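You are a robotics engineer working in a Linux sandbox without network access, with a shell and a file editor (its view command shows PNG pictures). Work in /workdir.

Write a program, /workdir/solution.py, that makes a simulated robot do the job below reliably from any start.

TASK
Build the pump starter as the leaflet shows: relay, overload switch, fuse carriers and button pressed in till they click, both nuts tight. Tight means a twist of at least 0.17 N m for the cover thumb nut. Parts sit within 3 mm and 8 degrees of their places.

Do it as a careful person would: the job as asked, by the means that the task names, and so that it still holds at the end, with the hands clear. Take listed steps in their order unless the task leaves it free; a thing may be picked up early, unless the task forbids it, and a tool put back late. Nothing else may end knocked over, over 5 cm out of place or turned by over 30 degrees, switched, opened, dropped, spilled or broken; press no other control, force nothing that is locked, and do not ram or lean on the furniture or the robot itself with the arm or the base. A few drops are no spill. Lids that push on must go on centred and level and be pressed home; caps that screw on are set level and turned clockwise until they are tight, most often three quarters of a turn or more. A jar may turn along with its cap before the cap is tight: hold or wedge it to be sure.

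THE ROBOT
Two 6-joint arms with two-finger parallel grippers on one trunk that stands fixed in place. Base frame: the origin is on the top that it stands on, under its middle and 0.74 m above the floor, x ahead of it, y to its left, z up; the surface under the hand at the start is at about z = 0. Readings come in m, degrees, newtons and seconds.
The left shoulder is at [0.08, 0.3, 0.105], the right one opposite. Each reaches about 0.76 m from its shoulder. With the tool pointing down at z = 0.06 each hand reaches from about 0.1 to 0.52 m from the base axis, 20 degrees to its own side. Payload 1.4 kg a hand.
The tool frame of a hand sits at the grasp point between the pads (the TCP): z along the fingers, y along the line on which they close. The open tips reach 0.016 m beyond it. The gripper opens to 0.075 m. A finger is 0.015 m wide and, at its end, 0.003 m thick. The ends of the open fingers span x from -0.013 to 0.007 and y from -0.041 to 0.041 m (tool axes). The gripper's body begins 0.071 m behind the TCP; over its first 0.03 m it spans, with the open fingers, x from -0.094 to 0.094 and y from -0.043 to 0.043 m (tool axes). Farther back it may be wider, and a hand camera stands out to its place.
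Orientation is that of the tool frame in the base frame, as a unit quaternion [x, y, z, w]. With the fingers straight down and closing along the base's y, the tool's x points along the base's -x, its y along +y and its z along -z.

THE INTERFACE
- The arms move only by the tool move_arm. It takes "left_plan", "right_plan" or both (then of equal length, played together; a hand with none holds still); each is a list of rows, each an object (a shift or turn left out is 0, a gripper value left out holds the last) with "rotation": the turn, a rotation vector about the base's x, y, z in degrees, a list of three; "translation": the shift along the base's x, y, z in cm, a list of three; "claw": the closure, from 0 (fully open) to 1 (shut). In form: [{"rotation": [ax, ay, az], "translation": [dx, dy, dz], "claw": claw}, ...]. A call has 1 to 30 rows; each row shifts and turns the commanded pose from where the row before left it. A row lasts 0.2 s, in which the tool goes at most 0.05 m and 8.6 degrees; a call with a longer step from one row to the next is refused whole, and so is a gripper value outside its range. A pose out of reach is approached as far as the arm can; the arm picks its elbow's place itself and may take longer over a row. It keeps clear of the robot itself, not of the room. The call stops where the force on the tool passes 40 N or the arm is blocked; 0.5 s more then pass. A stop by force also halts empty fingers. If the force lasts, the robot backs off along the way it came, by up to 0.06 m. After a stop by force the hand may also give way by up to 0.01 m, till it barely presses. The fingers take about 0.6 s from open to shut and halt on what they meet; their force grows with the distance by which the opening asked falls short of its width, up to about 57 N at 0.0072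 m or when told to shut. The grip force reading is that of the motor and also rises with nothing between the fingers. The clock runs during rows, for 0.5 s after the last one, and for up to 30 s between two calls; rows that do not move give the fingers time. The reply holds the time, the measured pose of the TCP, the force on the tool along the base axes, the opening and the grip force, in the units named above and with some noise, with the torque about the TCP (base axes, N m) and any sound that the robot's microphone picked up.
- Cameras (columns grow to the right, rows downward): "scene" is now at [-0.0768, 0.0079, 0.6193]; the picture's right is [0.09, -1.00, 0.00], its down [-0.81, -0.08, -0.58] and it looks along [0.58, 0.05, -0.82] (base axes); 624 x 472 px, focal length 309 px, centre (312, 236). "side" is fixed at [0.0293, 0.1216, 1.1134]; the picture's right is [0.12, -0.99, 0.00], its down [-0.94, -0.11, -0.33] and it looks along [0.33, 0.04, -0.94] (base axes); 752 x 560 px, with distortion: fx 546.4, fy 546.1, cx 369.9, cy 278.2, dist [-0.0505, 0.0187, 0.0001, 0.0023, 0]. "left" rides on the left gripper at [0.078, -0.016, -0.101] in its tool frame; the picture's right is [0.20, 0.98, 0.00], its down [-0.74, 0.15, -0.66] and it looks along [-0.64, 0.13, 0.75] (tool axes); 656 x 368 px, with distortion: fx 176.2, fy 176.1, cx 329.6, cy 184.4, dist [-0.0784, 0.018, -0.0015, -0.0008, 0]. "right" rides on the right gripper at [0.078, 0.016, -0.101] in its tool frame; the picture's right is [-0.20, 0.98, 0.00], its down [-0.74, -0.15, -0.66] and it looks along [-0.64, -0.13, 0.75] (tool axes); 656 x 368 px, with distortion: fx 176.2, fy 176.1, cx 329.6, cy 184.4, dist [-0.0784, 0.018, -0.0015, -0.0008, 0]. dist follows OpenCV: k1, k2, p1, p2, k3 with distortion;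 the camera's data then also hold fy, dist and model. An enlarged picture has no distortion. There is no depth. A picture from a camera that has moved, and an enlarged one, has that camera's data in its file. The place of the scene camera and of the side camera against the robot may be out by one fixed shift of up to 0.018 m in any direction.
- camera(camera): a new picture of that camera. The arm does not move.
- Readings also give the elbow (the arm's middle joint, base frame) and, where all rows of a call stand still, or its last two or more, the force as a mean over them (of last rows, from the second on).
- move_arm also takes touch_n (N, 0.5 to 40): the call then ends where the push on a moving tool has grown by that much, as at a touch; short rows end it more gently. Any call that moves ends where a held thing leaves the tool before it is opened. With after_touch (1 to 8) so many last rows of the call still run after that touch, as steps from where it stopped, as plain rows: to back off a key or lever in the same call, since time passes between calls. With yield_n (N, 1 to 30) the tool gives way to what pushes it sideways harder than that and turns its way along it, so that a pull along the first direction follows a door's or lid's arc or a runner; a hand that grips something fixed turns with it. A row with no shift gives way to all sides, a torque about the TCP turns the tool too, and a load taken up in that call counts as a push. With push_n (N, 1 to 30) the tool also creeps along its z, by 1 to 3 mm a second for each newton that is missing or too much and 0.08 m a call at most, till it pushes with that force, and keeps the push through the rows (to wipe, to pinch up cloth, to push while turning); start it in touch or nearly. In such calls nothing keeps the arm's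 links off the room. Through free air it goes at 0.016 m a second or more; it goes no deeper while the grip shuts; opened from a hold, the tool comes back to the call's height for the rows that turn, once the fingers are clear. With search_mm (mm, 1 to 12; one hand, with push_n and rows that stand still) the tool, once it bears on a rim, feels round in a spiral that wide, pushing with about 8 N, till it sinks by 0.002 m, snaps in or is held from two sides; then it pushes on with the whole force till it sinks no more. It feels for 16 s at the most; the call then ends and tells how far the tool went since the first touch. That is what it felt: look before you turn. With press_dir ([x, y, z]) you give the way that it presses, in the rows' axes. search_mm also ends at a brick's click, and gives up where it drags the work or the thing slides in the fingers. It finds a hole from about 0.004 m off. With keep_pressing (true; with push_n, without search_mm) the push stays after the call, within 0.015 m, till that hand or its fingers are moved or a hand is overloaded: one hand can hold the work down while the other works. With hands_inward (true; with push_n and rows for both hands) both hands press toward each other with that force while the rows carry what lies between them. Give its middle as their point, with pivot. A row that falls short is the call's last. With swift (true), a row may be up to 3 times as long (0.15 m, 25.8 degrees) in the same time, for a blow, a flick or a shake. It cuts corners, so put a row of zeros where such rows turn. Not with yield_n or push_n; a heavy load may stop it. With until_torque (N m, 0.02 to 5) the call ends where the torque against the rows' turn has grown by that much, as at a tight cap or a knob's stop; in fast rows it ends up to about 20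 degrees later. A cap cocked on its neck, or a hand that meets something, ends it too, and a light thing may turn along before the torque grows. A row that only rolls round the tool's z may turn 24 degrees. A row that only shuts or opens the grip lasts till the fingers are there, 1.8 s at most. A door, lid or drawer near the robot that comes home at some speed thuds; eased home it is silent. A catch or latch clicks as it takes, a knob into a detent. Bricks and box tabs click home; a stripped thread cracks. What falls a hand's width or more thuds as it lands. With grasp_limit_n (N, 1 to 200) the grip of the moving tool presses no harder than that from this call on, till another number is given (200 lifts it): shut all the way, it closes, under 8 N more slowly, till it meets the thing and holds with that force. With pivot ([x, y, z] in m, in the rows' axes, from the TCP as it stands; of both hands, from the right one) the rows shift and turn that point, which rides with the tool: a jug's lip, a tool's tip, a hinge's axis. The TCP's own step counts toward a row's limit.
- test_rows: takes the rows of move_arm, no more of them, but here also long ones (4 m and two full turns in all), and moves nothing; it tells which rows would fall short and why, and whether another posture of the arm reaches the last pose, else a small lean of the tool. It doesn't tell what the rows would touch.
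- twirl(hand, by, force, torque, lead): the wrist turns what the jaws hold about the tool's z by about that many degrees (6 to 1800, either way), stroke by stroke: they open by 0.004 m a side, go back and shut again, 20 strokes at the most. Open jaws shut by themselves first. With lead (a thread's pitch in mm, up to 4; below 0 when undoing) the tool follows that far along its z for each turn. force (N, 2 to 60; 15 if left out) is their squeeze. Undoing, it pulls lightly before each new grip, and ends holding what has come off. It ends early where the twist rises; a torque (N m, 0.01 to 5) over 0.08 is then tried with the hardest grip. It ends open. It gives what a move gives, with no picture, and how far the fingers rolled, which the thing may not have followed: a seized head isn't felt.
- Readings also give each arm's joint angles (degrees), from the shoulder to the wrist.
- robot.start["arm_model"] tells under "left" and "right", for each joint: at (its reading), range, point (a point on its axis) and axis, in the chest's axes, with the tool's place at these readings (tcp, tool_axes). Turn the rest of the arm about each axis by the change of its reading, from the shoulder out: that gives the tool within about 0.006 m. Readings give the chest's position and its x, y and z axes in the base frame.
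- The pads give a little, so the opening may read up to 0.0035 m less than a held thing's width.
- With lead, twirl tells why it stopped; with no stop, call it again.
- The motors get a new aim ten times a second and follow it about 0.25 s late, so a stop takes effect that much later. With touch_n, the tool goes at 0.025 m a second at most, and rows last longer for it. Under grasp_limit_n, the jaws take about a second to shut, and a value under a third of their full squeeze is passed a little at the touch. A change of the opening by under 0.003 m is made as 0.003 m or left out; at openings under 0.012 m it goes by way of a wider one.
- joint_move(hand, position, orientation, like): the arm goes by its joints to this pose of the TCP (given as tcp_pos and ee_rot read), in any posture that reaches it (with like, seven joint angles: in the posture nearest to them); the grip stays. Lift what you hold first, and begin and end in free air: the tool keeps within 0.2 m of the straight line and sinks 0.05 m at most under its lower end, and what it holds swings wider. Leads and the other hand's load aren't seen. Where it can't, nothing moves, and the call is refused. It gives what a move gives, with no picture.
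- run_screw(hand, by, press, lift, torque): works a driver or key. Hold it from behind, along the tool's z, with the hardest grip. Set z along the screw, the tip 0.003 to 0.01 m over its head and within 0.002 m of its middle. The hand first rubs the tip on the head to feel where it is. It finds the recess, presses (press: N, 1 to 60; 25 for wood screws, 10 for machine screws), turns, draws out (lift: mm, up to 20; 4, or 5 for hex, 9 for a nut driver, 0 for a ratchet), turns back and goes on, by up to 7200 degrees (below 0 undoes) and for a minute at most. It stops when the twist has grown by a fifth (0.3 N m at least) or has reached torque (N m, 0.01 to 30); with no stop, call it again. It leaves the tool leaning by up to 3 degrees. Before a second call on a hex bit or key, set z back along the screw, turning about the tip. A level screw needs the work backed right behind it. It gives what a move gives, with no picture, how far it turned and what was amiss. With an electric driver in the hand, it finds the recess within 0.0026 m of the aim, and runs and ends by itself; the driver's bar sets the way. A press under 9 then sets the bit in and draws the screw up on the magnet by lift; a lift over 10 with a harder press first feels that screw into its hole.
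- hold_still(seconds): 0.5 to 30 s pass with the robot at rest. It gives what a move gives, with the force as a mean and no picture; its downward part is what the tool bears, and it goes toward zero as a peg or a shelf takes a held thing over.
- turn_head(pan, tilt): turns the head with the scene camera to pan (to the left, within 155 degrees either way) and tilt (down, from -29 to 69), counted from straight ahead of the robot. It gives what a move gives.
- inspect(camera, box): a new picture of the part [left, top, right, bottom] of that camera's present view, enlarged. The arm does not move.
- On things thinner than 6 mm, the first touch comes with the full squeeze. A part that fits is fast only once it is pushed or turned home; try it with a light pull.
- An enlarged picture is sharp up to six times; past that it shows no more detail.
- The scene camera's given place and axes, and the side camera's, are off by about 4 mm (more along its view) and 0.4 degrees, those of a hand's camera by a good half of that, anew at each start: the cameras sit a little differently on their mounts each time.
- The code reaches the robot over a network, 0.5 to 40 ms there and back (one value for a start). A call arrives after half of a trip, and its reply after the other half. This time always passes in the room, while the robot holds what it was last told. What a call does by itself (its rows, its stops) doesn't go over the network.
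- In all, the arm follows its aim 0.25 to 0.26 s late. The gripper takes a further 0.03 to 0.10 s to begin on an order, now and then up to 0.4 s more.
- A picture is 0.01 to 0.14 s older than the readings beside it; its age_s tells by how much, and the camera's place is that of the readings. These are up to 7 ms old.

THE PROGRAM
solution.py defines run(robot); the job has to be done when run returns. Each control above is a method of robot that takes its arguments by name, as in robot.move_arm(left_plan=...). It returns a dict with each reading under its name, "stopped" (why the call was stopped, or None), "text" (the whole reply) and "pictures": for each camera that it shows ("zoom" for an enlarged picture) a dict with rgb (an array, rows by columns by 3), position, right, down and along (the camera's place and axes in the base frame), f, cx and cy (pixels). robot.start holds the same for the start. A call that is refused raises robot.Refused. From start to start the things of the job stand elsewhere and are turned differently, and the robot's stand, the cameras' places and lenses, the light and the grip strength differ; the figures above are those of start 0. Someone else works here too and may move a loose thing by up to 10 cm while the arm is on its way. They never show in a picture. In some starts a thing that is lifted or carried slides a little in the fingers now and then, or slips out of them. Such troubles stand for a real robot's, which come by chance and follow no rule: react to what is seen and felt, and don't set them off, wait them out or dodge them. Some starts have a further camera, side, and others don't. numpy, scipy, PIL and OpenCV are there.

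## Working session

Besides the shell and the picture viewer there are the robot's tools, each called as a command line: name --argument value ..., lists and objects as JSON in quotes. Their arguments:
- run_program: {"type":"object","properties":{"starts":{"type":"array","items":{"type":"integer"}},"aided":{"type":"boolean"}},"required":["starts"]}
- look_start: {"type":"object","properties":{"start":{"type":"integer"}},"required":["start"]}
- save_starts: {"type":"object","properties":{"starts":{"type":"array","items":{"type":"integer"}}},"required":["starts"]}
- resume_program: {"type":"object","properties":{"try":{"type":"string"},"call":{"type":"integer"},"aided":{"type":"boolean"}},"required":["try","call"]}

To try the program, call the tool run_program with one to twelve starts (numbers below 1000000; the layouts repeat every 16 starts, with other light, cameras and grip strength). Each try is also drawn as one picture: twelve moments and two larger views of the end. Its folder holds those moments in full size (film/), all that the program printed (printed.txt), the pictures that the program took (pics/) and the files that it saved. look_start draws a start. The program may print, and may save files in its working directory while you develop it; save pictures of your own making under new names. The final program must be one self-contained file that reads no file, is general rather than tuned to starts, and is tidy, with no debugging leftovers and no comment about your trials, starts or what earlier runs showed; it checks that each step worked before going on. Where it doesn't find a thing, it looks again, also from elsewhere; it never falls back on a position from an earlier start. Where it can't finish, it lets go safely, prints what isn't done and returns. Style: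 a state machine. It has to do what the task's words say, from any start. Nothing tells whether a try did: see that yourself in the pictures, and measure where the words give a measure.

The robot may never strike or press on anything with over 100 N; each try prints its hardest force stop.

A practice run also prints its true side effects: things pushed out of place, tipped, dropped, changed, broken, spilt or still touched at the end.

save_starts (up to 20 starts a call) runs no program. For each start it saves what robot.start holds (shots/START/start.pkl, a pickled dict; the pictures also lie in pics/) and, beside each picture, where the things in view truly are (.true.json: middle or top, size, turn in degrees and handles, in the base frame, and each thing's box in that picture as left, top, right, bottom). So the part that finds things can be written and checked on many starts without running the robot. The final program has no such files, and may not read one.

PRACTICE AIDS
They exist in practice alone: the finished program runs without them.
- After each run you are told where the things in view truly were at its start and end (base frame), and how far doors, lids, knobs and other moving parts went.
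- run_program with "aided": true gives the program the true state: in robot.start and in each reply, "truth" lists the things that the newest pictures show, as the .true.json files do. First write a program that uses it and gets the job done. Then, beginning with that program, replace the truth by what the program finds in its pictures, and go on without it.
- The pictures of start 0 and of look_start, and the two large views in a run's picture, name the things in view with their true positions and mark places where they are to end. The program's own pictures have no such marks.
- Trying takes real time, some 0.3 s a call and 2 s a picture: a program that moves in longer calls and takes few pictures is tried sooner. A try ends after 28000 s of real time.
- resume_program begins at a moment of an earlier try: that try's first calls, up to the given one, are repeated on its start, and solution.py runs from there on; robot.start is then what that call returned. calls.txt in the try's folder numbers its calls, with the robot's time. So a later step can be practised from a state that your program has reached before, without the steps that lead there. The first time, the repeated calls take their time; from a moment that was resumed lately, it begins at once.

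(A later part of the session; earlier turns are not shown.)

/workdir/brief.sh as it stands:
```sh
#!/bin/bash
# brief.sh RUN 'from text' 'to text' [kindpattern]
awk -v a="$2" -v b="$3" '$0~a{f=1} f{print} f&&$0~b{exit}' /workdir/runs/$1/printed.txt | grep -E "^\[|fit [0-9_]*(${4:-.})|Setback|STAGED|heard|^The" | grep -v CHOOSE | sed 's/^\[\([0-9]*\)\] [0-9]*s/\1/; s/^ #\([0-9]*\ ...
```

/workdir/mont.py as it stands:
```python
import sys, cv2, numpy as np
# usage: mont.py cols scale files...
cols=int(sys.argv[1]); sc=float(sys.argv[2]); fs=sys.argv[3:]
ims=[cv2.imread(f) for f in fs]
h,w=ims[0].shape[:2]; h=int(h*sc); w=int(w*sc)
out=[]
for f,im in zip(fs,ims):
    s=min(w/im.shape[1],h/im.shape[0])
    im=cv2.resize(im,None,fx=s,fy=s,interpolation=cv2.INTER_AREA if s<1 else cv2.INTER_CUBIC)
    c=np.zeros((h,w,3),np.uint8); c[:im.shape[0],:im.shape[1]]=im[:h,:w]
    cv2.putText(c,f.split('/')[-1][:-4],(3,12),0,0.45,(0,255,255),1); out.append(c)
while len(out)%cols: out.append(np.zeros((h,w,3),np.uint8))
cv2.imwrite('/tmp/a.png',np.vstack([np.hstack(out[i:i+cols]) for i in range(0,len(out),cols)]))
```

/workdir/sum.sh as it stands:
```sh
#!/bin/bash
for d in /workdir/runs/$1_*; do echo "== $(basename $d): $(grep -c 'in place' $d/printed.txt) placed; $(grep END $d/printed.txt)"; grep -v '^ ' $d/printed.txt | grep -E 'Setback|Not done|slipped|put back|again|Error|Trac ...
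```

View /tmp/a.png

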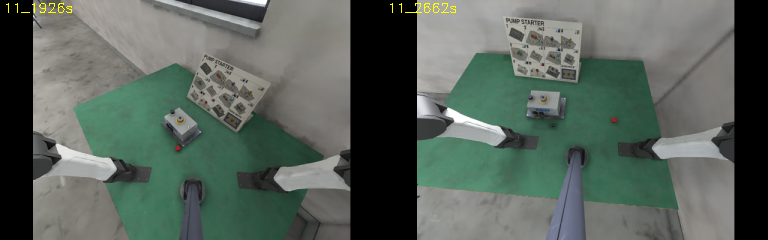

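run_program --starts '[128,134]'

```text
start 128: the program ran to its end; ended at 1265 s after 762 calls; force stops 0; side effects: none; picture: runs/045_start128/film.png
truly, at the start (base frame, m): run capacitor middle [0.505, 0.277, 0.031], turned 12.0 degrees; terminal block middle [0.397, 0.207, 0.011], turned 154.0 degrees; cable grommet middle [0.504, 0.134, 0.011], turned -146.0 degrees; cable grommet middle [0.459, 0.109, 0.011], turned 121.0 degrees; starter cover middle [0.24, -0.116, 0.032], turned -131.0 degrees; start relay middle [0.385, 0.335, 0.011], turned 153.0 degrees; overload switch middle [0.341, 0.422, 0.009], turned -15.0 degrees; fuse carrier middle [0.473, 0.224, 0.007], turned -145.0 degrees; fuse carrier middle [0.286, 0.261, 0.007], turned 115.0 degrees; cover thumb nut middle [0.394, 0.038, 0.009], turned -100.0 degrees; cover thumb nut middle [0.367, -0.025, 0.009], turned 103.0 degrees; stop button middle [0.194, 0.087, 0.008], turned 29.0 degrees; leaflet middle [0.522, -0.147, 0.133], turned -133.0 degrees
truly, at the end (base frame, m): run capacitor middle [0.374, 0.098, 0.043], turned -80.0 degrees; terminal block middle [0.335, 0.119, 0.023], turned 45.0 degrees; cable grommet middle [0.323, 0.156, 0.028], turned -135.0 degrees; cable grommet middle [0.299, 0.131, 0.028], turned -135.0 degrees; starter cover middle [0.325, 0.084, 0.072], turned -135.0 degrees; start relay middle [0.342, 0.065, 0.031], turned 45.0 degrees; overload switch middle [0.313, 0.035, 0.032], turned -135.0 degrees; fuse carrier middle [0.275, 0.067, 0.027], turned -135.0 degrees; fuse carrier middle [0.296, 0.088, 0.027], turned -135.0 degrees; cover thumb nut middle [0.278, 0.037, 0.088], turned 110.0 degrees; cover thumb nut middle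 [0.373, 0.132, 0.088], turned 79.0 degrees; stop button middle [0.325, 0.084, 0.104], turned 59.0 degrees

start 134: the program ran to its end; ended at 1535 s after 791 calls; force stops 0; side effects: none; picture: runs/045_start134/film.png
truly, at the start (base frame, m): run capacitor middle [0.154, 0.07, 0.031], turned 52.0 degrees; terminal block middle [0.404, 0.427, 0.011], turned -51.0 degrees; cable grommet middle [0.132, 0.209, 0.011], turned 86.0 degrees; cable grommet middle [0.37, 0.145, 0.011], turned 48.0 degrees; starter cover middle [0.387, -0.026, 0.032], turned -84.0 degrees; start relay middle [0.23, 0.343, 0.011], turned -125.0 degrees; overload switch middle [0.26, 0.459, 0.009], turned 98.0 degrees; fuse carrier middle [0.353, 0.325, 0.007], turned -168.0 degrees; fuse carrier middle [0.473, 0.516, 0.007], turned 120.0 degrees; cover thumb nut middle [0.373, 0.19, 0.009], turned 115.0 degrees; cover thumb nut middle [0.16, 0.139, 0.009], turned -109.0 degrees; stop button middle [0.213, -0.189, 0.008], turned -133.0 degrees; leaflet middle [0.578, 0.229, 0.133], turned -95.0 degrees
truly, at the end (base frame, m): run capacitor middle [0.295, 0.234, 0.043], turned -39.0 degrees; terminal block middle [0.253, 0.221, 0.023], turned -90.0 degrees; cable grommet middle [0.218, 0.204, 0.028], turned -90.0 degrees; cable grommet middle [0.219, 0.238, 0.028], turned -89.0 degrees; starter cover middle [0.27, 0.19, 0.072], turned -90.0 degrees; start relay middle [0.296, 0.188, 0.031], turned 90.0 degrees; overload switch middle [0.297, 0.146, 0.032], turned 90.0 degrees; fuse carrier middle [0.247, 0.142, 0.028], turned -90.0 degrees; cover thumb nut middle [0.27, 0.257, 0.088], turned -163.0 degrees; cover thumb nut middle [0.16, 0.139, 0.009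], turned -109.0 degrees; stop button middle [0.213, -0.189, 0.008], turned -133.0 degrees
```

```bash
cd /workdir; ./sum.sh 045; ./brief.sh 045_start134 "CHOOSE thumb" XXX thumb | cut -c1-3500; echo; ./brief.sh 045_start128 "CHOOSE thumb" "CHOOSE button" thumb | cut -c1-3500
```

```text
== 045_start128: 12 placed; END 1632s calls 762
 1 Setback: the fingers missed the fuse carrier; 1 Setback: the left arm was stopped: stopped in row 5 (left hand): the held thing left the tool; the commanded pose is now the measu; 1 The cover slipped.;
== 045_start134: 10 placed; END 2281s calls 791
 2 Setback: a pose is out of reach; 1 Setback: there is no way to bring the thumb nut to its place;
476 APPROACH thumb nut left c9 F tilt 0;(0482_9 thumb 0.63);482 APPROACH thumb nut left c9 F tilt 12;(0486_0 thumb 0.70);486 GRIP thumb nut ;(0491_1 thumb 0.77);(0491_2 thumb 0.77);491 PRESENT thumb nut left c8 F tilt 9;(0494_4 thumb 0.69);(0494_5 thumb 0.69);(0494_6 thumb 0.69);(0494_7 thumb 0.70);(0494_8 thumb 0.55);(0494_9 thumb 0.69);494 AIM thumb nut [-0.82 0.19 53.83 0.41 -0.18 -0.17];(0497_1 thumb 0.73);(0497_2 thumb 0.73);497 THREAD thumb nut [ 1.56 -2.19 28.08 0.19 -0.08 -0.14];502 TIGHTEN thumb nut [0. 0. 6.];(0504_3 thumb 0.79);508 TIGHTEN thumb nut [ 0.36 -0.01 5.5 ];514 TIGHTEN thumb nut [ 0.36 -0.01 5. ];520 TIGHTEN thumb nut [ 0.36 -0.01 4.5 ];(0522_4 thumb 0.76);526 TIGHTEN thumb nut [ 0.37 -0.25 4. ];532 TIGHTEN thumb nut [ 0.37 -0.25 3.51];537 TIGHTEN thumb nut [ 0.37 -0.25 3.01];(0539_5 thumb 0.75);545 TIGHTEN thumb nut [ 0.71 -0.43 2.51];550 TIGHTEN thumb nut [ 0.71 -0.43 2.01];556 TIGHTEN thumb nut [ 0.71 -0.43 1.51];(0558_6 thumb 0.71);562 TIGHTEN thumb nut [ 0.92 -0.24 1.01];567 TIGHTEN thumb nut [ 0.92 -0.24 0.51];573 TIGHTEN thumb nut [ 0.92 -0.24 0.01];(0575_7 thumb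 0.70);580 TIGHTEN thumb nut [0.72 0.18 0. ];585 TIGHTEN thumb nut [0.72 0.18 0. ];587 CHECK thumb nut ;(0590_9 thumb 0.66);The thumb nut is in place.;590 APPROACH thumb nut left c9 F tilt 0;(0595_0 thumb 0.52);(0597_1 thumb 0.52);603 LOOK_ROUND thumb nut ;617 APPROACH thumb nut left c29 nf tilt 46;(0623_2 thumb 0.01);629 LOOK_ROUND thumb nut ;645 APPROACH thumb nut left c35 nf tilt 46;(0651_3 thumb 0.03);657 LOOK_ROUND thumb nut ;665 APPROACH thumb nut left c45 nf tilt 136;(0671_4 thumb 0.01);677 LOOK_ROUND thumb nut ;683 APPROACH thumb nut left c51 nf tilt 136;(0689_5 thumb 0.01);693 LOOK_ROUND thumb nut ;699 APPROACH thumb nut right c46 nf tilt 132;(0705_6 thumb 0.02);711 LOOK_ROUND thumb nut ;717 APPROACH thumb nut left c53 nf tilt 148;(0723_7 thumb 0.02);727 APPROACH thumb nut right c28 nf tilt 46;(0736_8 thumb 0.66);736 APPROACH thumb nut left c9 F tilt 0;(0743_9 thumb 0.49);(0745_0 thumb 0.49);751 LOOK_ROUND thumb nut ;757 APPROACH thumb nut left c55 nf tilt 143;(0763_1 thumb 0.15);769 LOOK_ROUND thumb nut ;775 APPROACH thumb nut right c55 nf tilt 143;(0781_2 thumb 0.00);785 APPROACH thumb nut left c43 nf tilt 143;Setback: a pose is out of reach;786 RECOVER thumb nut ;788 APPROACH thumb nut left c49 nf tilt 143;Setback: a pose is out of reach;789 RECOVER thumb nut ;Setback: there is no way to bring the thumb nut to its place;791 RECOVER thumb nut ;

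482 APPROACH thumb nut left c10 F tilt 12;(0487_7 thumb 0.77);(0487_8 thumb 0.77);487 GRIP thumb nut ;(0493_9 thumb 0.80);(0493_0 thumb 0.79);493 PRESENT thumb nut left c8 F tilt 10;(0496_2 thumb 0.70);(0496_3 thumb 0.70);(0496_4 thumb 0.69);(0496_5 thumb 0.69);(0496_6 thumb 0.15);(0496_7 thumb 0.04);496 AIM thumb nut [-0.85 3.86 50.12 -0.16 -0.08 0.09];(0499_9 thumb 0.70);(0499_0 thumb 0.70);(0499_1 thumb 0.70);(0499_2 thumb 0.70);(0499_3 thumb 0.15);(0499_4 thumb 0.04);499 THREAD thumb nut [ 1.01 -4.14 31.82 -0.33 -0.68 -0.16];503 TIGHTEN thumb nut [0. 0. 6.];(0505_5 thumb 0.83);510 TIGHTEN thumb nut [ 0.9 -0.55 5.5 ];515 TIGHTEN thumb nut [ 0.9 -0.55 5. ];521 TIGHTEN thumb nut [ 0.9 -0.55 4.5 ];(0523_6 thumb 0.82);527 TIGHTEN thumb nut [1. 0.37 4.01];532 TIGHTEN thumb nut [1. 0.37 3.51];537 TIGHTEN thumb nut [1. 0.37 3.01];(0539_7 thumb 0.81);544 TIGHTEN thumb nut [0.97 0.12 2.51];549 TIGHTEN thumb nut [0.97 0.12 2.01];554 TIGHTEN thumb nut [0.97 0.12 1.51];(0556_8 thumb 0.77);560 TIGHTEN thumb nut [ 0.36 -0.83 1.01];566 TIGHTEN thumb nut [ 0.36 -0.83 0.51];572 TIGHTEN thumb nut [ 0.36 -0.83 0.01];(0574_9 thumb 0.76);579 TIGHTEN thumb nut [ 0.57 -0.15 0. ];584 TIGHTEN thumb nut [ 0.57 -0.15 0. ];586 CHECK thumb nut ;(0589_1 thumb 0.75);The thumb nut is in place.;589 APPROACH thumb nut right c24 F tilt 32;(0595_2 thumb 0.55);595 GRIP thumb nut ;(0600_3 thumb 0.79);(0600_4 thumb 0.79);600 PRESENT thumb nut right c9 F tilt 32;(0603_6 thumb 0.58);(0603_7 thumb 0.58);(0603_8 thumb 0.26);(0603_9 thumb 0.58);(0603_0 thumb 0.11);(0603_1 thumb 0.30);603 AIM thumb nut [ 0.33 1.37 52.04 0.42 -0.75 -0. ];(0606_3 thumb 0.62);(0606_4 thumb 0.43);(0606_5 thumb 0.28);(0606_6 thumb 0.62);(0606_7 thumb 0.10);(0606_8 thumb 0.17);606 THREAD thumb nut [-0.24 -0.24 28.44 0.11 -0.16 -0.46];612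 TIGHTEN thumb nut [-0. 0. 6.];(0614_9 thumb 0.81);620 TIGHTEN thumb nut [ 1.28 -0.43 5.67];625 TIGHTEN thumb nut [ 1.28 -0.43 5.34];630 TIGHTEN thumb nut [ 1.28 -0.43 5. ];(0632_0 thumb 0.78);637 TIGHTEN thumb nut [ 1.61 -0.46 4.67];642 TIGHTEN thumb nut [ 1.61 -0.46 4.34];647 TIGHTEN thumb nut [ 1.61 -0.46 4.01];(0649_1 thumb 0.77);653 TIGHTEN thumb nut [ 1.34 -0.52 3.68];658 TIGHTEN thumb nut [ 1.34 -0.52 3.35];663 TIGHTEN thumb nut [ 1.34 -0.52 3.02];(0665_2 thumb 0.77);669 TIGHTEN thumb nut [ 1.47 -0.92 2.69];676 TIGHTEN thumb nut [ 1.47 -0.92 2.36];681 TIGHTEN thumb nut [ 1.47 -0.92 2.03];(0683_3 thumb 0.78);687 TIGHTEN thumb nut [ 1.77 -0.51 1.7 ];692 TIGHTEN thumb nut [ 1.77 -0.51 1.37];698 TIGHTEN thumb nut [ 1.77 -0.51 1.04];(0700_4 thumb 0.75);704 TIGHTEN thumb nut [ 1.84 -0.93 0.71];710 TIGHTEN thumb nut [ 1.84 -0.93 0.37];716 TIGHTEN thumb nut [ 1.84 -0.93 0.04];(0718_5 thumb 0.88);722 TIGHTEN thumb nut [ 1.51 -0.24 0. ];727 TIGHTEN thumb nut [ 1.51 -0.24 0. ];729 CHECK thumb nut ;(0732_7 thumb 0.75);The thumb nut is in place.;
```

```bash
cd /workdir/runs/045_start134/fits; python /workdir/mont.py 3 1.0 0595_0_thumb.jpg 0597_1_thumb.jpg 0623_2_thumb.jpg 0736_8_thumb.jpg 0743_9_thumb.jpg ../../045_start128/fits/0595_2_thumb.jpg; cd /workdir; sed -n 1,139p src/f_search.py
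```

```text
# --------------------------------------------------------------------------------------------
# Finding things in a picture
# --------------------------------------------------------------------------------------------

COLOUR_ANGLES = np.radians([245, 84, 62, 28])


def mat_tone(view):
    """The tone of the mat, which fills much of a whole picture."""
    tones = view.tones[::4, ::4].reshape(-1, 3)
    green = tones[(tones[:, 1] < -0.13) & (np.abs(tones[:, 2]) < 0.12)]
    return np.median(green, 0) if len(green) > 200 else tone(MAT)


def hues(tones, mat):
    """Which of the hues each tone is nearest to."""
    table = np.vstack([mat[1:], mat[1:] + (-0.1, 0.07), mat[1:] * 0.15,
                       0.42 * np.c_[np.cos(COLOUR_ANGLES), np.sin(COLOUR_ANGLES)]])
    colour = tones[..., 1:] * 0.5 / np.maximum(norm(tones[..., 1:], axis=-1, keepdims=True), 0.5)
    found = (colour @ table.T - (table ** 2).sum(1) / 2).argmax(-1)
    return np.where((found == MAT_HUE) & (tones[..., 0] < mat[0] - 0.6), NO_HUE, found)


def pixel_grid(low, high, step):
    u, v = np.meshgrid(*(np.arange(a, b, step, dtype=np.float32) for a, b in zip(low, high)))
    return np.stack([u, v], -1)


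def hue_picture(view, scene):
    """The hue of each pixel; -1 where a known thing is in the way."""
    found = hues(view.tones, view.mat)
    grid = pixel_grid((0, 0), view.size, 2)
    hidden = np.isfinite(view.render(grid.reshape(-1, 2), scene)[0]).reshape(grid.shape[:2])
    hidden = cv2.resize(cv2.dilate(hidden.astype(np.uint8), np.ones((2, 2))), None, fx=2, fy=2)
    found[hidden[:view.size[1], :view.size[0]] > 0] = -1
    return found


def from_above(view, image, height, outside):
    """A picture's values on a level grid over the bench, and the grid's points."""
    flat = pixel_grid((-60, -840), (780, 840), 3)
    points = np.dstack([flat, np.full(flat.shape[:2], height)])
    pixels = view.project(points)
    values = cv2.remap(image.astype(np.float32), *np.float32(pixels).transpose(2, 0, 1), cv2.INTER_NEAREST)
    return np.where(view.shows(pixels, 1) & (view.depth(points) > 30), values, outside), points


def spots(view, hue_of, kind, most=5):
    """Places with a patch of the kind's hue and size, the likeliest first."""
    height, size = kind.patch
    like = hue_of == kind.hue
    if kind.hue == NO_HUE:
        like &= (view.tones[..., 0] > view.mat[0] + 0.1) == (kind is CAPACITOR)
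    like, points = from_above(view, like, height, 0.0)
    score = cv2.GaussianBlur(like, (0, 0), size / 5) - cv2.GaussianBlur(like, (0, 0), size / 1.7)
    width = 2 * int(size / 3) + 1
    peaks = (score == cv2.dilate(score, np.ones((width, width)))) & (score > 0.1)
    return points[peaks][np.argsort(-score[peaks])][:most]


def pixels_round(view, kind, pose, count):
    """A grid of pixels, up to count wide, over a thing's box in the picture."""
    outline = view.project(apply(pose, kind.body.points))
    low, high = np.maximum(outline.min(0), 0), np.minimum(outline.max(0), view.size)
    return pixel_grid(low, high, max(1.0, (high - low).max() / count)).reshape(-1, 2)


def agreement(view, kind, pose, others):
    """The share of a thing's picture that has the right hue; not a number if it is hidden.

    One face of a coloured thing may be lost in glare.
    """
    pixels = pixels_round(view, kind, pose, 50)
    if not len(pixels) or view.depth(pose[:3, 3]) < 30:
        return np.nan
    depth, colour = view.render(pixels, [(kind.body, pose)])
    own = (depth < view.render(pixels, others)[0]) & np.isfinite(colour[:, 0])
    if own.sum() < max(40, 0.2 * np.isfinite(depth).sum()):
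        return np.nan
    right = hues(view.sample(pixels[own][None])[0], view.mat) == hues(tone(colour[own]), tone(MAT))
    faces = np.unique(colour[own, 1].round(), return_inverse=True)[1]
    rest = faces != np.bincount(faces, ~right).argmax()
    return max(right.mean(), 0.85 * right[rest].mean() if kind.hue != NO_HUE and rest.mean() > 0.12 else 0)


def matched(edges):
    """The share of edges that the picture has just where they are expected."""
    return assign(*edges.candidates(3), np.zeros(len(edges)), 1.0)[1].mean() if len(edges) else 0.0


def mark_evidence(view, kind, pose, others):
    """From -1 to 1, how surely the mark is at the top of this pose and not at its foot."""
    evidence = 0.0
    for sign, end in ((1, pose), (-1, pose @ rx(180))):
        sight = view.pose[:3, 3] - apply(end, Z * kind.half[2])
        facing = 0.7 if kind is OVERLOAD else sight @ end[:3, 2] / norm(sight)
        breadth = facing * view.focal[0] / norm(sight)
        edges = Edges(view, kind.mark, end, others) if facing > 0.24 and breadth > 0.6 else ()
        if len(edges) > 5:
            evidence += sign * np.clip((matched(edges) - 0.45) / 0.25, -1, 1) * min(1, len(edges) / 25, breadth / 1.2)
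    return np.clip(evidence, -1, 1)


def oriented(part, view, pose, others):
    """The pose, turned end for end if what has been seen of the part's mark says so."""
    if part.kind.marked:
        belief = part.belief + mark_evidence(view, part.kind, pose, others)
        part.belief = min(abs(belief), 1.4)
        return pose @ rx(180) if belief < 0 else pose
    return pose


def has_inverted_outline(view, kind, pose, others):
    """Whether a dark thing, held clear of its shadow, has the outline of this pose turned end for end."""
    pixels = pixels_round(view, kind, pose, 90)
    upright, inverted, hidden = (np.isfinite(view.render(pixels, scene)[0])
                                 for scene in ([(kind.body, pose)], [(kind.body, pose @ rx(180))], others))
    dark = view.sample(pixels[None])[0, :, 0] < view.mat[0] - 0.6
    telling = (upright != inverted) & ~hidden
    return telling.sum() > 42 and (dark == inverted)[telling].mean() > 0.86


def shows_wrong_end(view, kind, pose):
    """Whether a round thing, which is plain on top and stepped at its foot, shows the end that it shouldn't."""
    sight = apply(inv(pose), view.pose[:3, 3])
    rings = fan(np.arange(0, 360, 15))[:, None] * np.arange(4.5, 10.1, 0.25)[:, None]
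    light = view.sample(view.project(apply(pose, rings + Z * np.sign(sight[2]) * kind.half[2])))[..., 0]
    light = cv2.blur(light, (3, 1))
    plain = np.median(np.abs(light[:, 8:] - 2 * light[:, 4:-4] + light[:, :-8]).max(1)) < 0.17
    return abs(sight[2]) > 0.52 * norm(sight) and plain == (sight[2] < 0)


def is_inverted(view, kind, pose, others):
    """Whether a held thing whose ends have much the same shape is end for end from this pose."""
    if kind is GROMMET:
        return has_inverted_outline(view, kind, pose, others)
    return kind in (NUT, BUTTON) and shows_wrong_end(view, kind, pose)
```

View /tmp/a.png

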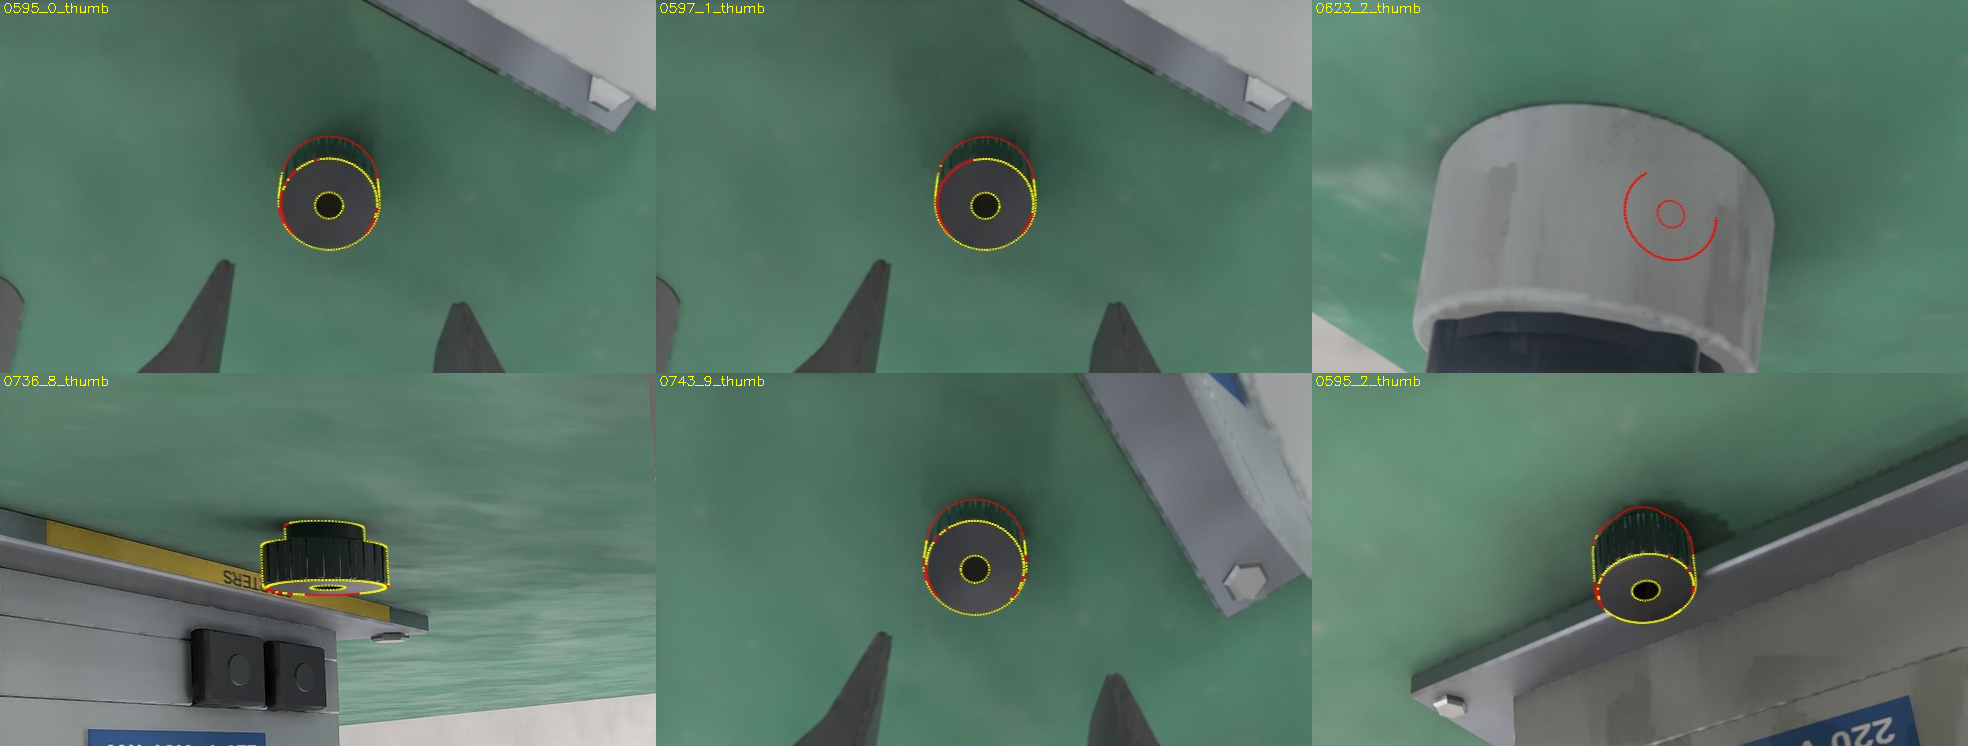

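```bash
cd /workdir; cat src/d_vision.py
```

```text
# --------------------------------------------------------------------------------------------
# Pictures, and fitting models to them
# --------------------------------------------------------------------------------------------

MAT = np.array([75.0, 135, 108])
INDEPENDENT_EDGES = 200
OPPONENT = np.array([[0.33, 0.34, 0.33], [0.7, -0.7, 0.0], [0.4, 0.4, -0.8]], np.float32)


def tone(rgb):
    """Log brightness and two log colour ratios: edges in them don't depend on the light."""
    return np.log(np.asarray(rgb, np.float32) + 20) @ OPPONENT.T


def picture_pose(picture):
    return frame(picture["right"], picture["down"], picture["along"],
                 np.asarray(picture["position"]) * 1000)


class View:
    """A picture without distortion, and the pose that its camera is believed to have."""

    def __init__(self, picture, mat=None):
        self.rgb = np.asarray(picture["rgb"])
        self.given = self.pose = picture_pose(picture)
        self.focal = np.array([picture["f"], picture.get("fy", picture["f"])], float)
        self.centre = np.array([picture["cx"], picture["cy"]], float) - 0.5
        self.size = np.array(self.rgb.shape[1::-1])
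        if picture.get("dist") is not None:
            lens = np.r_[np.c_[np.diag(self.focal), self.centre], [Z]]
            self.rgb = cv2.undistort(self.rgb, lens, np.asarray(picture["dist"], float))
        self.colours = cv2.GaussianBlur(self.rgb.astype(np.float32), (0, 0), 0.8)
        self.tones = tone(self.colours)
        self.mat = mat_tone(self) if mat is None else mat
        self.blurred = {}

    def project(self, points):
        local = apply(inv(self.pose), points)
        return local[..., :2] / np.maximum(local[..., 2:], 1.0) * self.focal + self.centre

    def rays(self, pixels):
        """Directions through these pixels, one unit deep."""
        flat = (np.asarray(pixels, float) - self.centre) / self.focal
        return np.c_[flat, np.ones(len(flat))] @ self.pose[:3, :3].T

    def on_level(self, pixels, height):
        rays = self.rays(pixels)
        return self.pose[:3, 3] + rays * (height - self.pose[2, 3]) / np.minimum(rays[:, 2:], -0.02)

    def depth(self, points):
        return (np.asarray(points) - self.pose[:3, 3]) @ self.pose[:3, 2]

    def shows(self, pixels, margin=3):
        return ((pixels > margin) & (pixels < self.size - 1 - margin)).all(-1)

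    def among(self, scene):
        """Those of a scene's (body, pose) that may be in the picture."""
        def inside(body, pose):
            points = apply(pose, body.points)
            pixels = self.project(points)
            return self.depth(points).max() > 0 and (pixels.max(0) > 0).all() and (pixels.min(0) < self.size).all()

        return [piece for piece in scene if inside(*piece)]

    def sample(self, pixels, image=None):
        pixels = np.asarray(pixels, np.float32)
        return cv2.remap(self.tones if image is None else image, pixels[..., 0], pixels[..., 1],
                         cv2.INTER_LINEAR, borderMode=cv2.BORDER_REPLICATE)

    def render(self, pixels, scene):
        """The depth and expected colour at these pixels; scene is a list of (body, pose)."""
        rays = self.rays(pixels)
        depth = np.full(len(rays), np.inf)
        colour = np.tile(MAT, (len(rays), 1))
        for body, pose in scene:
            outline = self.project(apply(pose, body.points))
            lows = np.minimum.reduceat(outline, body.starts[:-1])
            highs = np.maximum.reduceat(outline, body.starts[:-1])
            near = np.flatnonzero(((pixels >= lows.min(0)) & (pixels <= highs.max(0))).all(1))
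            origin, local = apply(inv(pose), self.pose[:3, 3]), rays[near] @ pose[:3, :3]
            u, v = pixels[near].T
            for solid, low, high in zip(body.solids, lows, highs):
                inside = np.flatnonzero((u >= low[0]) & (u <= high[0]) & (v >= low[1]) & (v <= high[1]))
                if len(inside):
                    reach, face = solid.entry(origin, local[inside])
                    hit = reach < depth[near[inside]]
                    where = near[inside[hit]]
                    depth[where] = reach[hit]
                    up = solid.planes[face[hit], :3] @ pose[2, :3]
                    shade = 0.75 + body.relief * (np.maximum(up, -0.4)[:, None] - 0.3)
                    colour[where] = np.nan if solid.colour is None else solid.colour * shade
        return depth, colour


class Edges:
    """The edges of a body that a view should show, with the change of tone across each.

    Beside a vivid colour, what is of unknown colour counts as grey; elsewhere it gives no edge.
    """

    def __init__(self, view, body, pose, others=()):
        sight = apply(inv(pose), view.pose[:3, 3]) - body.samples
        left, right = ((face * sight).sum(1) > 0 for face in body.faces)
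        creased = (body.faces[0] * body.faces[1]).sum(1) < 0.9
        points = apply(pose, body.samples)
        pixels, depth = view.project(points), view.depth(points)
        index = np.flatnonzero(((left != right) | (left & creased)) & view.shows(pixels) & (depth > 20))
        points, pixels, depth = points[index], pixels[index], depth[index]
        along = view.project(points + 0.1 * body.tangents[index] @ pose[:3, :3].T) - pixels
        across = np.c_[-along[:, 1], along[:, 0]] / (norm(along, axis=1, keepdims=True) + 1e-9)
        probes = np.vstack([pixels + side * across for side in (-0.1, 0.1, -1.5, 1.5)])
        reach, colour = view.render(probes, [(body, pose), *others])
        reach, tones = reach.reshape(4, -1), tone(colour).reshape(4, -1, 3)
        opposite = tones[[1, 0, 3, 2]]
        tones = np.where(np.isnan(tones) & (norm(opposite[..., 1:], axis=2, keepdims=True) > 0.5), opposite * X, tones)
        change = tones[3] - tones[2]
        contrast = norm(np.nan_to_num(change), axis=1)
        seen = (reach[:2] > depth - 0.2 - depth / view.focal[0]).any(0)
        keep = seen & (contrast > 0.16) & (np.nan_to_num((tones[1] - tones[0]) * change).sum(1) > 0.01)
        self.view, self.index = view, index[keep]
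        self.points, self.pixels, self.across = points[keep], pixels[keep], across[keep]
        self.change, self.contrast = change[keep] / contrast[keep, None], contrast[keep]

    def __len__(self):
        return len(self.index)

    def profiles(self, reach):
        """How well the picture matches each edge, for each whole-pixel offset across it.

        Where the hue changes, it doesn't matter which side is the lighter one.
        """
        steps = np.arange(-reach - 1, reach + 2)[None, :, None]
        line = self.pixels[:, None] + steps * self.across[:, None]
        along = (self.across[:, ::-1] * (1.5, -1.5))[:, None]
        colours = sum(self.view.sample(line + side * along, self.view.colours) for side in (-1, 0, 1)) / 3
        change = (colours[:, 2:] - colours[:, :-2]) / (colours.mean(1, keepdims=True) + 20) @ OPPONENT.T
        light, hue = change[..., 0], (change[..., 1:] * self.change[:, None, 1:]).sum(2)
        vivid = norm(self.change[:, 1:], axis=1, keepdims=True)
        lighter_or_darker = np.clip(0.6 * np.abs(light) * vivid, 0, 1.2 * np.maximum(hue, 0))
        return np.where((vivid > 0.5) & (vivid * self.contrast[:, None] > 0.14),
                        (hue + lighter_or_darker) / np.maximum(vivid, 0.5), hue + light * self.change[:, :1])

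    def candidates(self, reach):
        """The offsets of the peaks across each edge, and how much each is like the edge."""
        match = self.profiles(reach + 1)
        before, here, after = match[:, :-2], match[:, 1:-1], match[:, 2:]
        peak = (here > before) & (here >= after) & (here > 0.03)
        fine = 0.5 * (before - after) / np.minimum(before - 2 * here + after, -1e-6)
        likeness = np.where(peak, here / (0.25 * self.contrast[:, None] + 0.03), 0)
        likeness = np.minimum(likeness, 2.0) ** 2
        best = np.argsort(-likeness, axis=1)[:, :6]
        offsets = np.arange(-reach, reach + 1) + np.clip(fine, -0.5, 0.5)
        return np.take_along_axis(offsets, best, 1), np.take_along_axis(likeness, best, 1)

    def slopes(self, twists):
        """Pixels of movement across each edge for one unit of each twist."""
        moved = [self.points + 0.01 * (np.cross(t[:3], self.points) + t[3:]) for t in twists]
        return np.column_stack([((self.view.project(m) - self.pixels) * self.across).sum(1) * 100
                                for m in moved])


def assign(offsets, likeness, expected, blur):
    """Softly pairs each edge with the peaks near where it is expected: offset and certainty."""
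    odds = likeness * np.exp(-0.5 * ((offsets - expected[:, None]) / blur) ** 2)
    total = odds.sum(1)
    return (odds * offsets).sum(1) / (total + 1e-9), total / (total + 0.15)


class Fit:
    """Where a body was found: its pose, the share of its edges that match, and their number."""

    def __init__(self, pose, score=0.0, count=0):
        self.pose, self.score, self.count = pose, score, count


def fit(views, body, pose, twists, others=(), reaches=(16, 6, 3), attached=()):
    """Moves a body along the twists until its edges lie on those of the pictures.

    others stay where they are and only hide or back the body; attached (body, pose in the
    body's frame) do the same but move with it. reaches are the search widths in pixels.
    """
    twists = np.array(twists)
    amounts, result = np.zeros(len(twists)), Fit(pose)
    for reach in reaches:
        now = screw(amounts @ twists) @ pose
        scene = [*others, *((part, now @ place) for part, place in attached)]
        edges = [e for e in (Edges(view, body, now, scene) for view in views) if len(e)]
        if sum(map(len, edges)) < 12:
            return Fit(pose)
        offsets, likeness = map(np.vstack, zip(*(e.candidates(reach) for e in edges)))
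        slopes = np.vstack([e.slopes(twists) for e in edges])
        step = np.zeros(len(twists))
        for blur in np.geomspace(0.6 * reach, max(0.8, 0.12 * reach), 10):
            target, certainty = assign(offsets, likeness, slopes @ step, blur)
            weights = certainty / (2 * blur ** 2) * min(1, INDEPENDENT_EDGES / len(offsets))
            information = slopes.T @ (weights[:, None] * slopes)
            step = np.linalg.solve(information + np.eye(len(twists)),
                                   slopes.T @ (weights * target) - amounts)
        amounts = amounts + step
        score = assign(offsets, likeness, slopes @ step, 0.8)[1].mean()
        result = Fit(screw(amounts @ twists) @ pose, score, len(offsets))
    return result


def slide(view, body, pose, reach, others=()):
    """The shift in pixels, up to reach, at which the picture best matches the body's edges."""
    edges = Edges(view, body, pose, others)
    if len(edges) < 12:
        return np.zeros(2), 0.0
    stride = max(1, round(reach / 14))
    if stride not in view.blurred:
        view.blurred[stride] = cv2.GaussianBlur(view.tones, (0, 0), 0.6 * stride)
    tones = view.blurred[stride]
    some = slice(None, None, max(1, len(edges) // 350))
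    grid = np.arange(-reach, reach + 1, stride)
    shifts = np.array(list(itertools.product(grid, grid)))
    middle = edges.pixels[some, None] + shifts
    span = edges.across[some, None] * (0.6 * stride + 0.6)
    change = view.sample(middle + span, tones) - view.sample(middle - span, tones)
    match = (change * edges.change[some, None]).sum(2) / (0.4 * edges.contrast[some, None] + 0.03)
    scores = np.clip(match, -0.5, 1).mean(0)
    return shifts[scores.argmax()].astype(float), float(scores.max())


def swing(view, point, pixels):
    """The turn about the camera that moves a point by so many pixels in the picture."""
    before = point - view.pose[:3, 3]
    after = view.rays([view.project(point) + pixels])[0]
    axis = np.cross(before, after)
    about = shift(*view.pose[:3, 3])
    return about @ turn(axis / (norm(axis) + 1e-12) * angle_between(before, after)) @ inv(about)
```

```bash
cd /workdir; ls runs | tr '\n' ' ' | cut -c1-1500; echo; ls runs/*/fits/*thumb*.pkl | wc -l; df -h . | tail -1; grep -n "stopped\|force" runs/044_start128/calls.txt | head -5; head -3 runs/044_start128/calls.txt | cut -c1-300; cat src/b_solids.py | sed -n 60,129p; cat src/e_kinematics.py | sed -n 60,123p
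```

```text
002_start14 003_start14 004_start14 005_start14 006_start14 006_start30 007_start14 008_start0 008_start1 008_start2 008_start3 008_start4 008_start5 008_start6 008_start7 009_start14 010_start0 011_start0 012_start0 013_start0 014_start0 015_start0 016_start0 017_start0 018_start0 019_start0 020_start0 021_start0 022_start0 023_start0 024_start0 025_start0 026_start0 027_start0 028_start0 029_start2 030_start0 030_start2 030_start5 031_start16 031_start17 031_start19 031_start20 031_start21 031_start22 031_start25 031_start27 032_start3 033_start16 033_start18 033_start19 033_start20 033_start21 033_start22 033_start23 033_start24 033_start25 033_start26 033_start27 033_start28 034_start26 035_start26 036_start24 037_start29 037_start31 037_start32 037_start33 037_start34 037_start35 037_start36 037_start39 037_start40 037_start42 037_start44 037_start46 038_start48 038_start49 038_start50 038_start51 038_start52 038_start53 038_start54 038_start55 038_start56 038_start57 038_start58 038_start59 040_start53 040_start60 040_start61 040_start62 040_start63 040_start64 040_start65 040_start66 040_start67 041_start35 041_start52 041_start56 041_start58 041_start61 041_start63 041_start65 041_start67 042_start102 042_start103 042_start105 042_start107 042_start108 042_start56 042_start61 042_start65 043_start102 043_start103 043_start107 043_start108 043_start110 043_start111 043_start112 043_start115 043_start116 043_start122 044_start128 044_start129 044_start130 044_start131 0

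2771
/dev/vda        252G   58G   24G  71% /
1 0.1 s camera
2 0.1 s camera
3 0.1 s camera
        self.tangents = self.points[self.ends[:, 1]] - self.points[self.ends[:, 0]]
        self.samples = self.points[self.ends[:, 0]] + self.share * self.tangents
        self.tangents /= norm(self.tangents, axis=1, keepdims=True)
        self.faces = rows[:, 3:6], rows[:, 6:9]

    def cloud(self, spacing):
        """Points about that far apart all over the outside."""
        points = [self.points]
        for a, b, c in np.vstack([solid.triangles for solid in self.solids]):
            counts = [int(norm(side) / spacing * 1.5) + 2 for side in (b - a, c - a)]
            u, v = np.array(list(itertools.product(*(np.linspace(0, 1, n) for n in counts)))).T
            points.append((a + np.outer(u, b - a) + np.outer(v, c - a))[u + v < 1.001])
        points = np.vstack(points)
        points = points[np.all([solid.distance(points) > -0.2 for solid in self.solids], 0)]
        points = points[np.argsort(-points[:, 2], kind="stable")]
        return points[np.unique(np.floor(points / spacing), axis=0, return_index=True)[1]]


def clearance(pieces, cloud, enough=40.0):
    """The least room, up to enough, that moving (body, pose) pieces have from a cloud of points."""
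    least = enough
    for body, pose in pieces:
        near = (cloud - pose[:3, 3]) @ pose[:3, :3]
        for axis in range(3):
            near = near[np.abs(near[:, axis] - (body.low[axis] + body.high[axis]) / 2)
                        < (body.high[axis] - body.low[axis]) / 2 + max(least, 0) + body.berth]
        if len(near):
            least = min(least, *(solid.distance(near).min() - body.berth for solid in body.solids))
    return least


def altitude(pieces):
    """The least room that (body, pose or poses) pieces have above the mat."""
    return np.min([(pose[..., 2, :3] @ body.points.T).min(-1) + pose[..., 2, 3] - body.berth
                   for body, pose in pieces], 0)


def block(xs, ys, zs, colour=None, bevel=0.0, traced=True):
    """A box between the given bounds, with all edges bevelled."""
    corners = np.array(list(itertools.product(xs, ys, zs)), float)
    if bevel:
        inward = np.sign(corners.mean(0) - corners) * bevel
        corners = np.vstack([corners + inward * (1 - axis) for axis in (X, Y, Z)])
    return Solid(corners, colour, traced)


def lathe(profile, colour=None, at=(0, 0), sides=24, traced=True):
    """A convex turned piece from (radius, height) pairs."""
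    angles = np.arange(sides) * 2 * np.pi / sides
    return Solid([(at[0] + r * np.cos(a), at[1] + r * np.sin(a), z)
                  for r, z in profile for a in angles], colour, traced)


def rim(outline, profile, colour):
    """A wall round an opening; outline(grow) gives its corners, profile (grow, height) pairs."""
    rings = [np.c_[outline(grow), np.full(len(outline(grow)), z)] for grow, z in profile]
    return [Solid([ring[j] for ring in rings for j in (i - 1, i)], colour)
            for i in range(len(rings[0]))]


def oblong(x, y, half_x, half_y):
    signs = np.array([(-1, -1), (1, -1), (1, 1), (-1, 1)])
    return lambda grow: (x, y) + signs * (half_x + grow, half_y + grow)


def circle(x, y, radius, sides=24):
    angles = np.arange(sides) * 2 * np.pi / sides
    return lambda grow: (x, y) + (radius + grow) * np.c_[np.cos(angles), np.sin(angles)]



def gravity_torques(side, chain):
    """About how hard the arm's own weight loads each joint, in N m."""
    weights = ((1, (0, 0, 132), 11.8), (2, (120, 0, 54), 8.3), (3, (0, 0, -50), 4.5),
               (4, (0, 0, -5), 3.4), (5, (0, 0, -65), 6.9))
    torques = np.zeros(chain[0].shape[:-2] + (6,))
    for joint, axis, sign in ((1, 1, 1), (2, 1, 1), (3, 1, 1), (4, 0, SIGN[side])):
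        about = chain[joint][..., :3, axis] * sign
        for link, centre, weight in weights[joint - 1:]:
            lever = (chain[link] @ (*centre, 1) - chain[joint][..., 3]) / 1000
            torques[..., joint] += weight * (lever[..., 0] * about[..., 1] - lever[..., 1] * about[..., 0])
    return torques


def finger_body(sign):
    """One finger in the tool's frame, with its pad at y = 0."""
    def level(z, back, inner, outer, heel):
        return [(x, sign * y, z) for x, y in ((back, inner), (5.7, inner), (5.7, outer), (back, inner + heel))]

    levels = [level(TIP, -5.8, 0.1, 2.95, 1.2), level(-6.4, -23.1, 0.1, 6.4, 2),
              level(-28, -45.1, 2.2, 14.3, 3), level(-42, -63, 3.5, 21, 12),
              level(-53, -94, 4.5, 28, 23), level(-76, -94, 4.5, 28, 23)]
    return Body([Solid(a + b, (52, 52, 56) if i < 2 else None)
                 for i, (a, b) in enumerate(zip(levels, levels[1:]))])


def palm_body(side):
    """The gripper's body and its camera, in the tool's frame."""
    y = -17 * SIGN[side]
    stalk = [(x, v + dy, z + dz) for x, v, z in ((-18, 0, -125), (85, y, -119))
             for dy in (-6, 6) for dz in (-6, 6)]
    cube = apply(shift(89, y, -114) @ rz(-11 * SIGN[side]) @ ry(-41),
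                 list(itertools.product((-12, 12), repeat=3)))
    return Body([block((-94, 8), (-48, 48), (-95, -69)), block((-94, -70), (-17, 17), (-113, -95)),
                 lathe([(31, -200), (31, -95)], None, (-HAND[0], 0), 10), Solid(stalk), Solid(cube)], berth=3)


FINGERS = {sign: finger_body(sign) for sign in (-1, 1)}
PALMS = {side: palm_body(side) for side in SIGN}
LIMBS = {1: Body([block((-38, 38), (-50, 50), (-35, 300))], berth=7),
         2: Body([block((-38, 60), (-50, 50), (-38, 90)), block((60, 275), (-36, 36), (22, 92))], berth=10),
         3: Body([block((-38, 70), (-40, 40), (-108, 32))], berth=8)}
STAND = Body([lathe([(50, 0), (50, 30), (26, 45)], sides=12),
              Solid(apply(ry(-15), lathe([(26, 0), (26, 450)], sides=12).points))]
             + [solid for y in (-300, 300) for solid in (
                 block((22, 98), (y - 102, y + 102), (0, 22)), lathe([(50, 0), (50, 135)], None, (60, y), 12))],
             berth=13)


def fingers_at(tool, gap):
    return [(body, tool @ shift(0, sign * gap / 2, 0)) for sign, body in FINGERS.items()]


OPEN_HANDS = {side: np.vstack([apply(pose, body.cloud(12))
                               for body, pose in [*fingers_at(np.eye(4), OPEN_GAP), (palm, np.eye(4))]])
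              for side, palm in PALMS.items()}


def own_room(side, joints, enough):
    """The room, up to enough, that the open hand has from the stand and from its own upper arm."""
    chain = links(side, joints)
    return clearance([(STAND, np.eye(4)), (LIMBS[1], chain[1])], apply(chain[-1], OPEN_HANDS[side]), enough)
```

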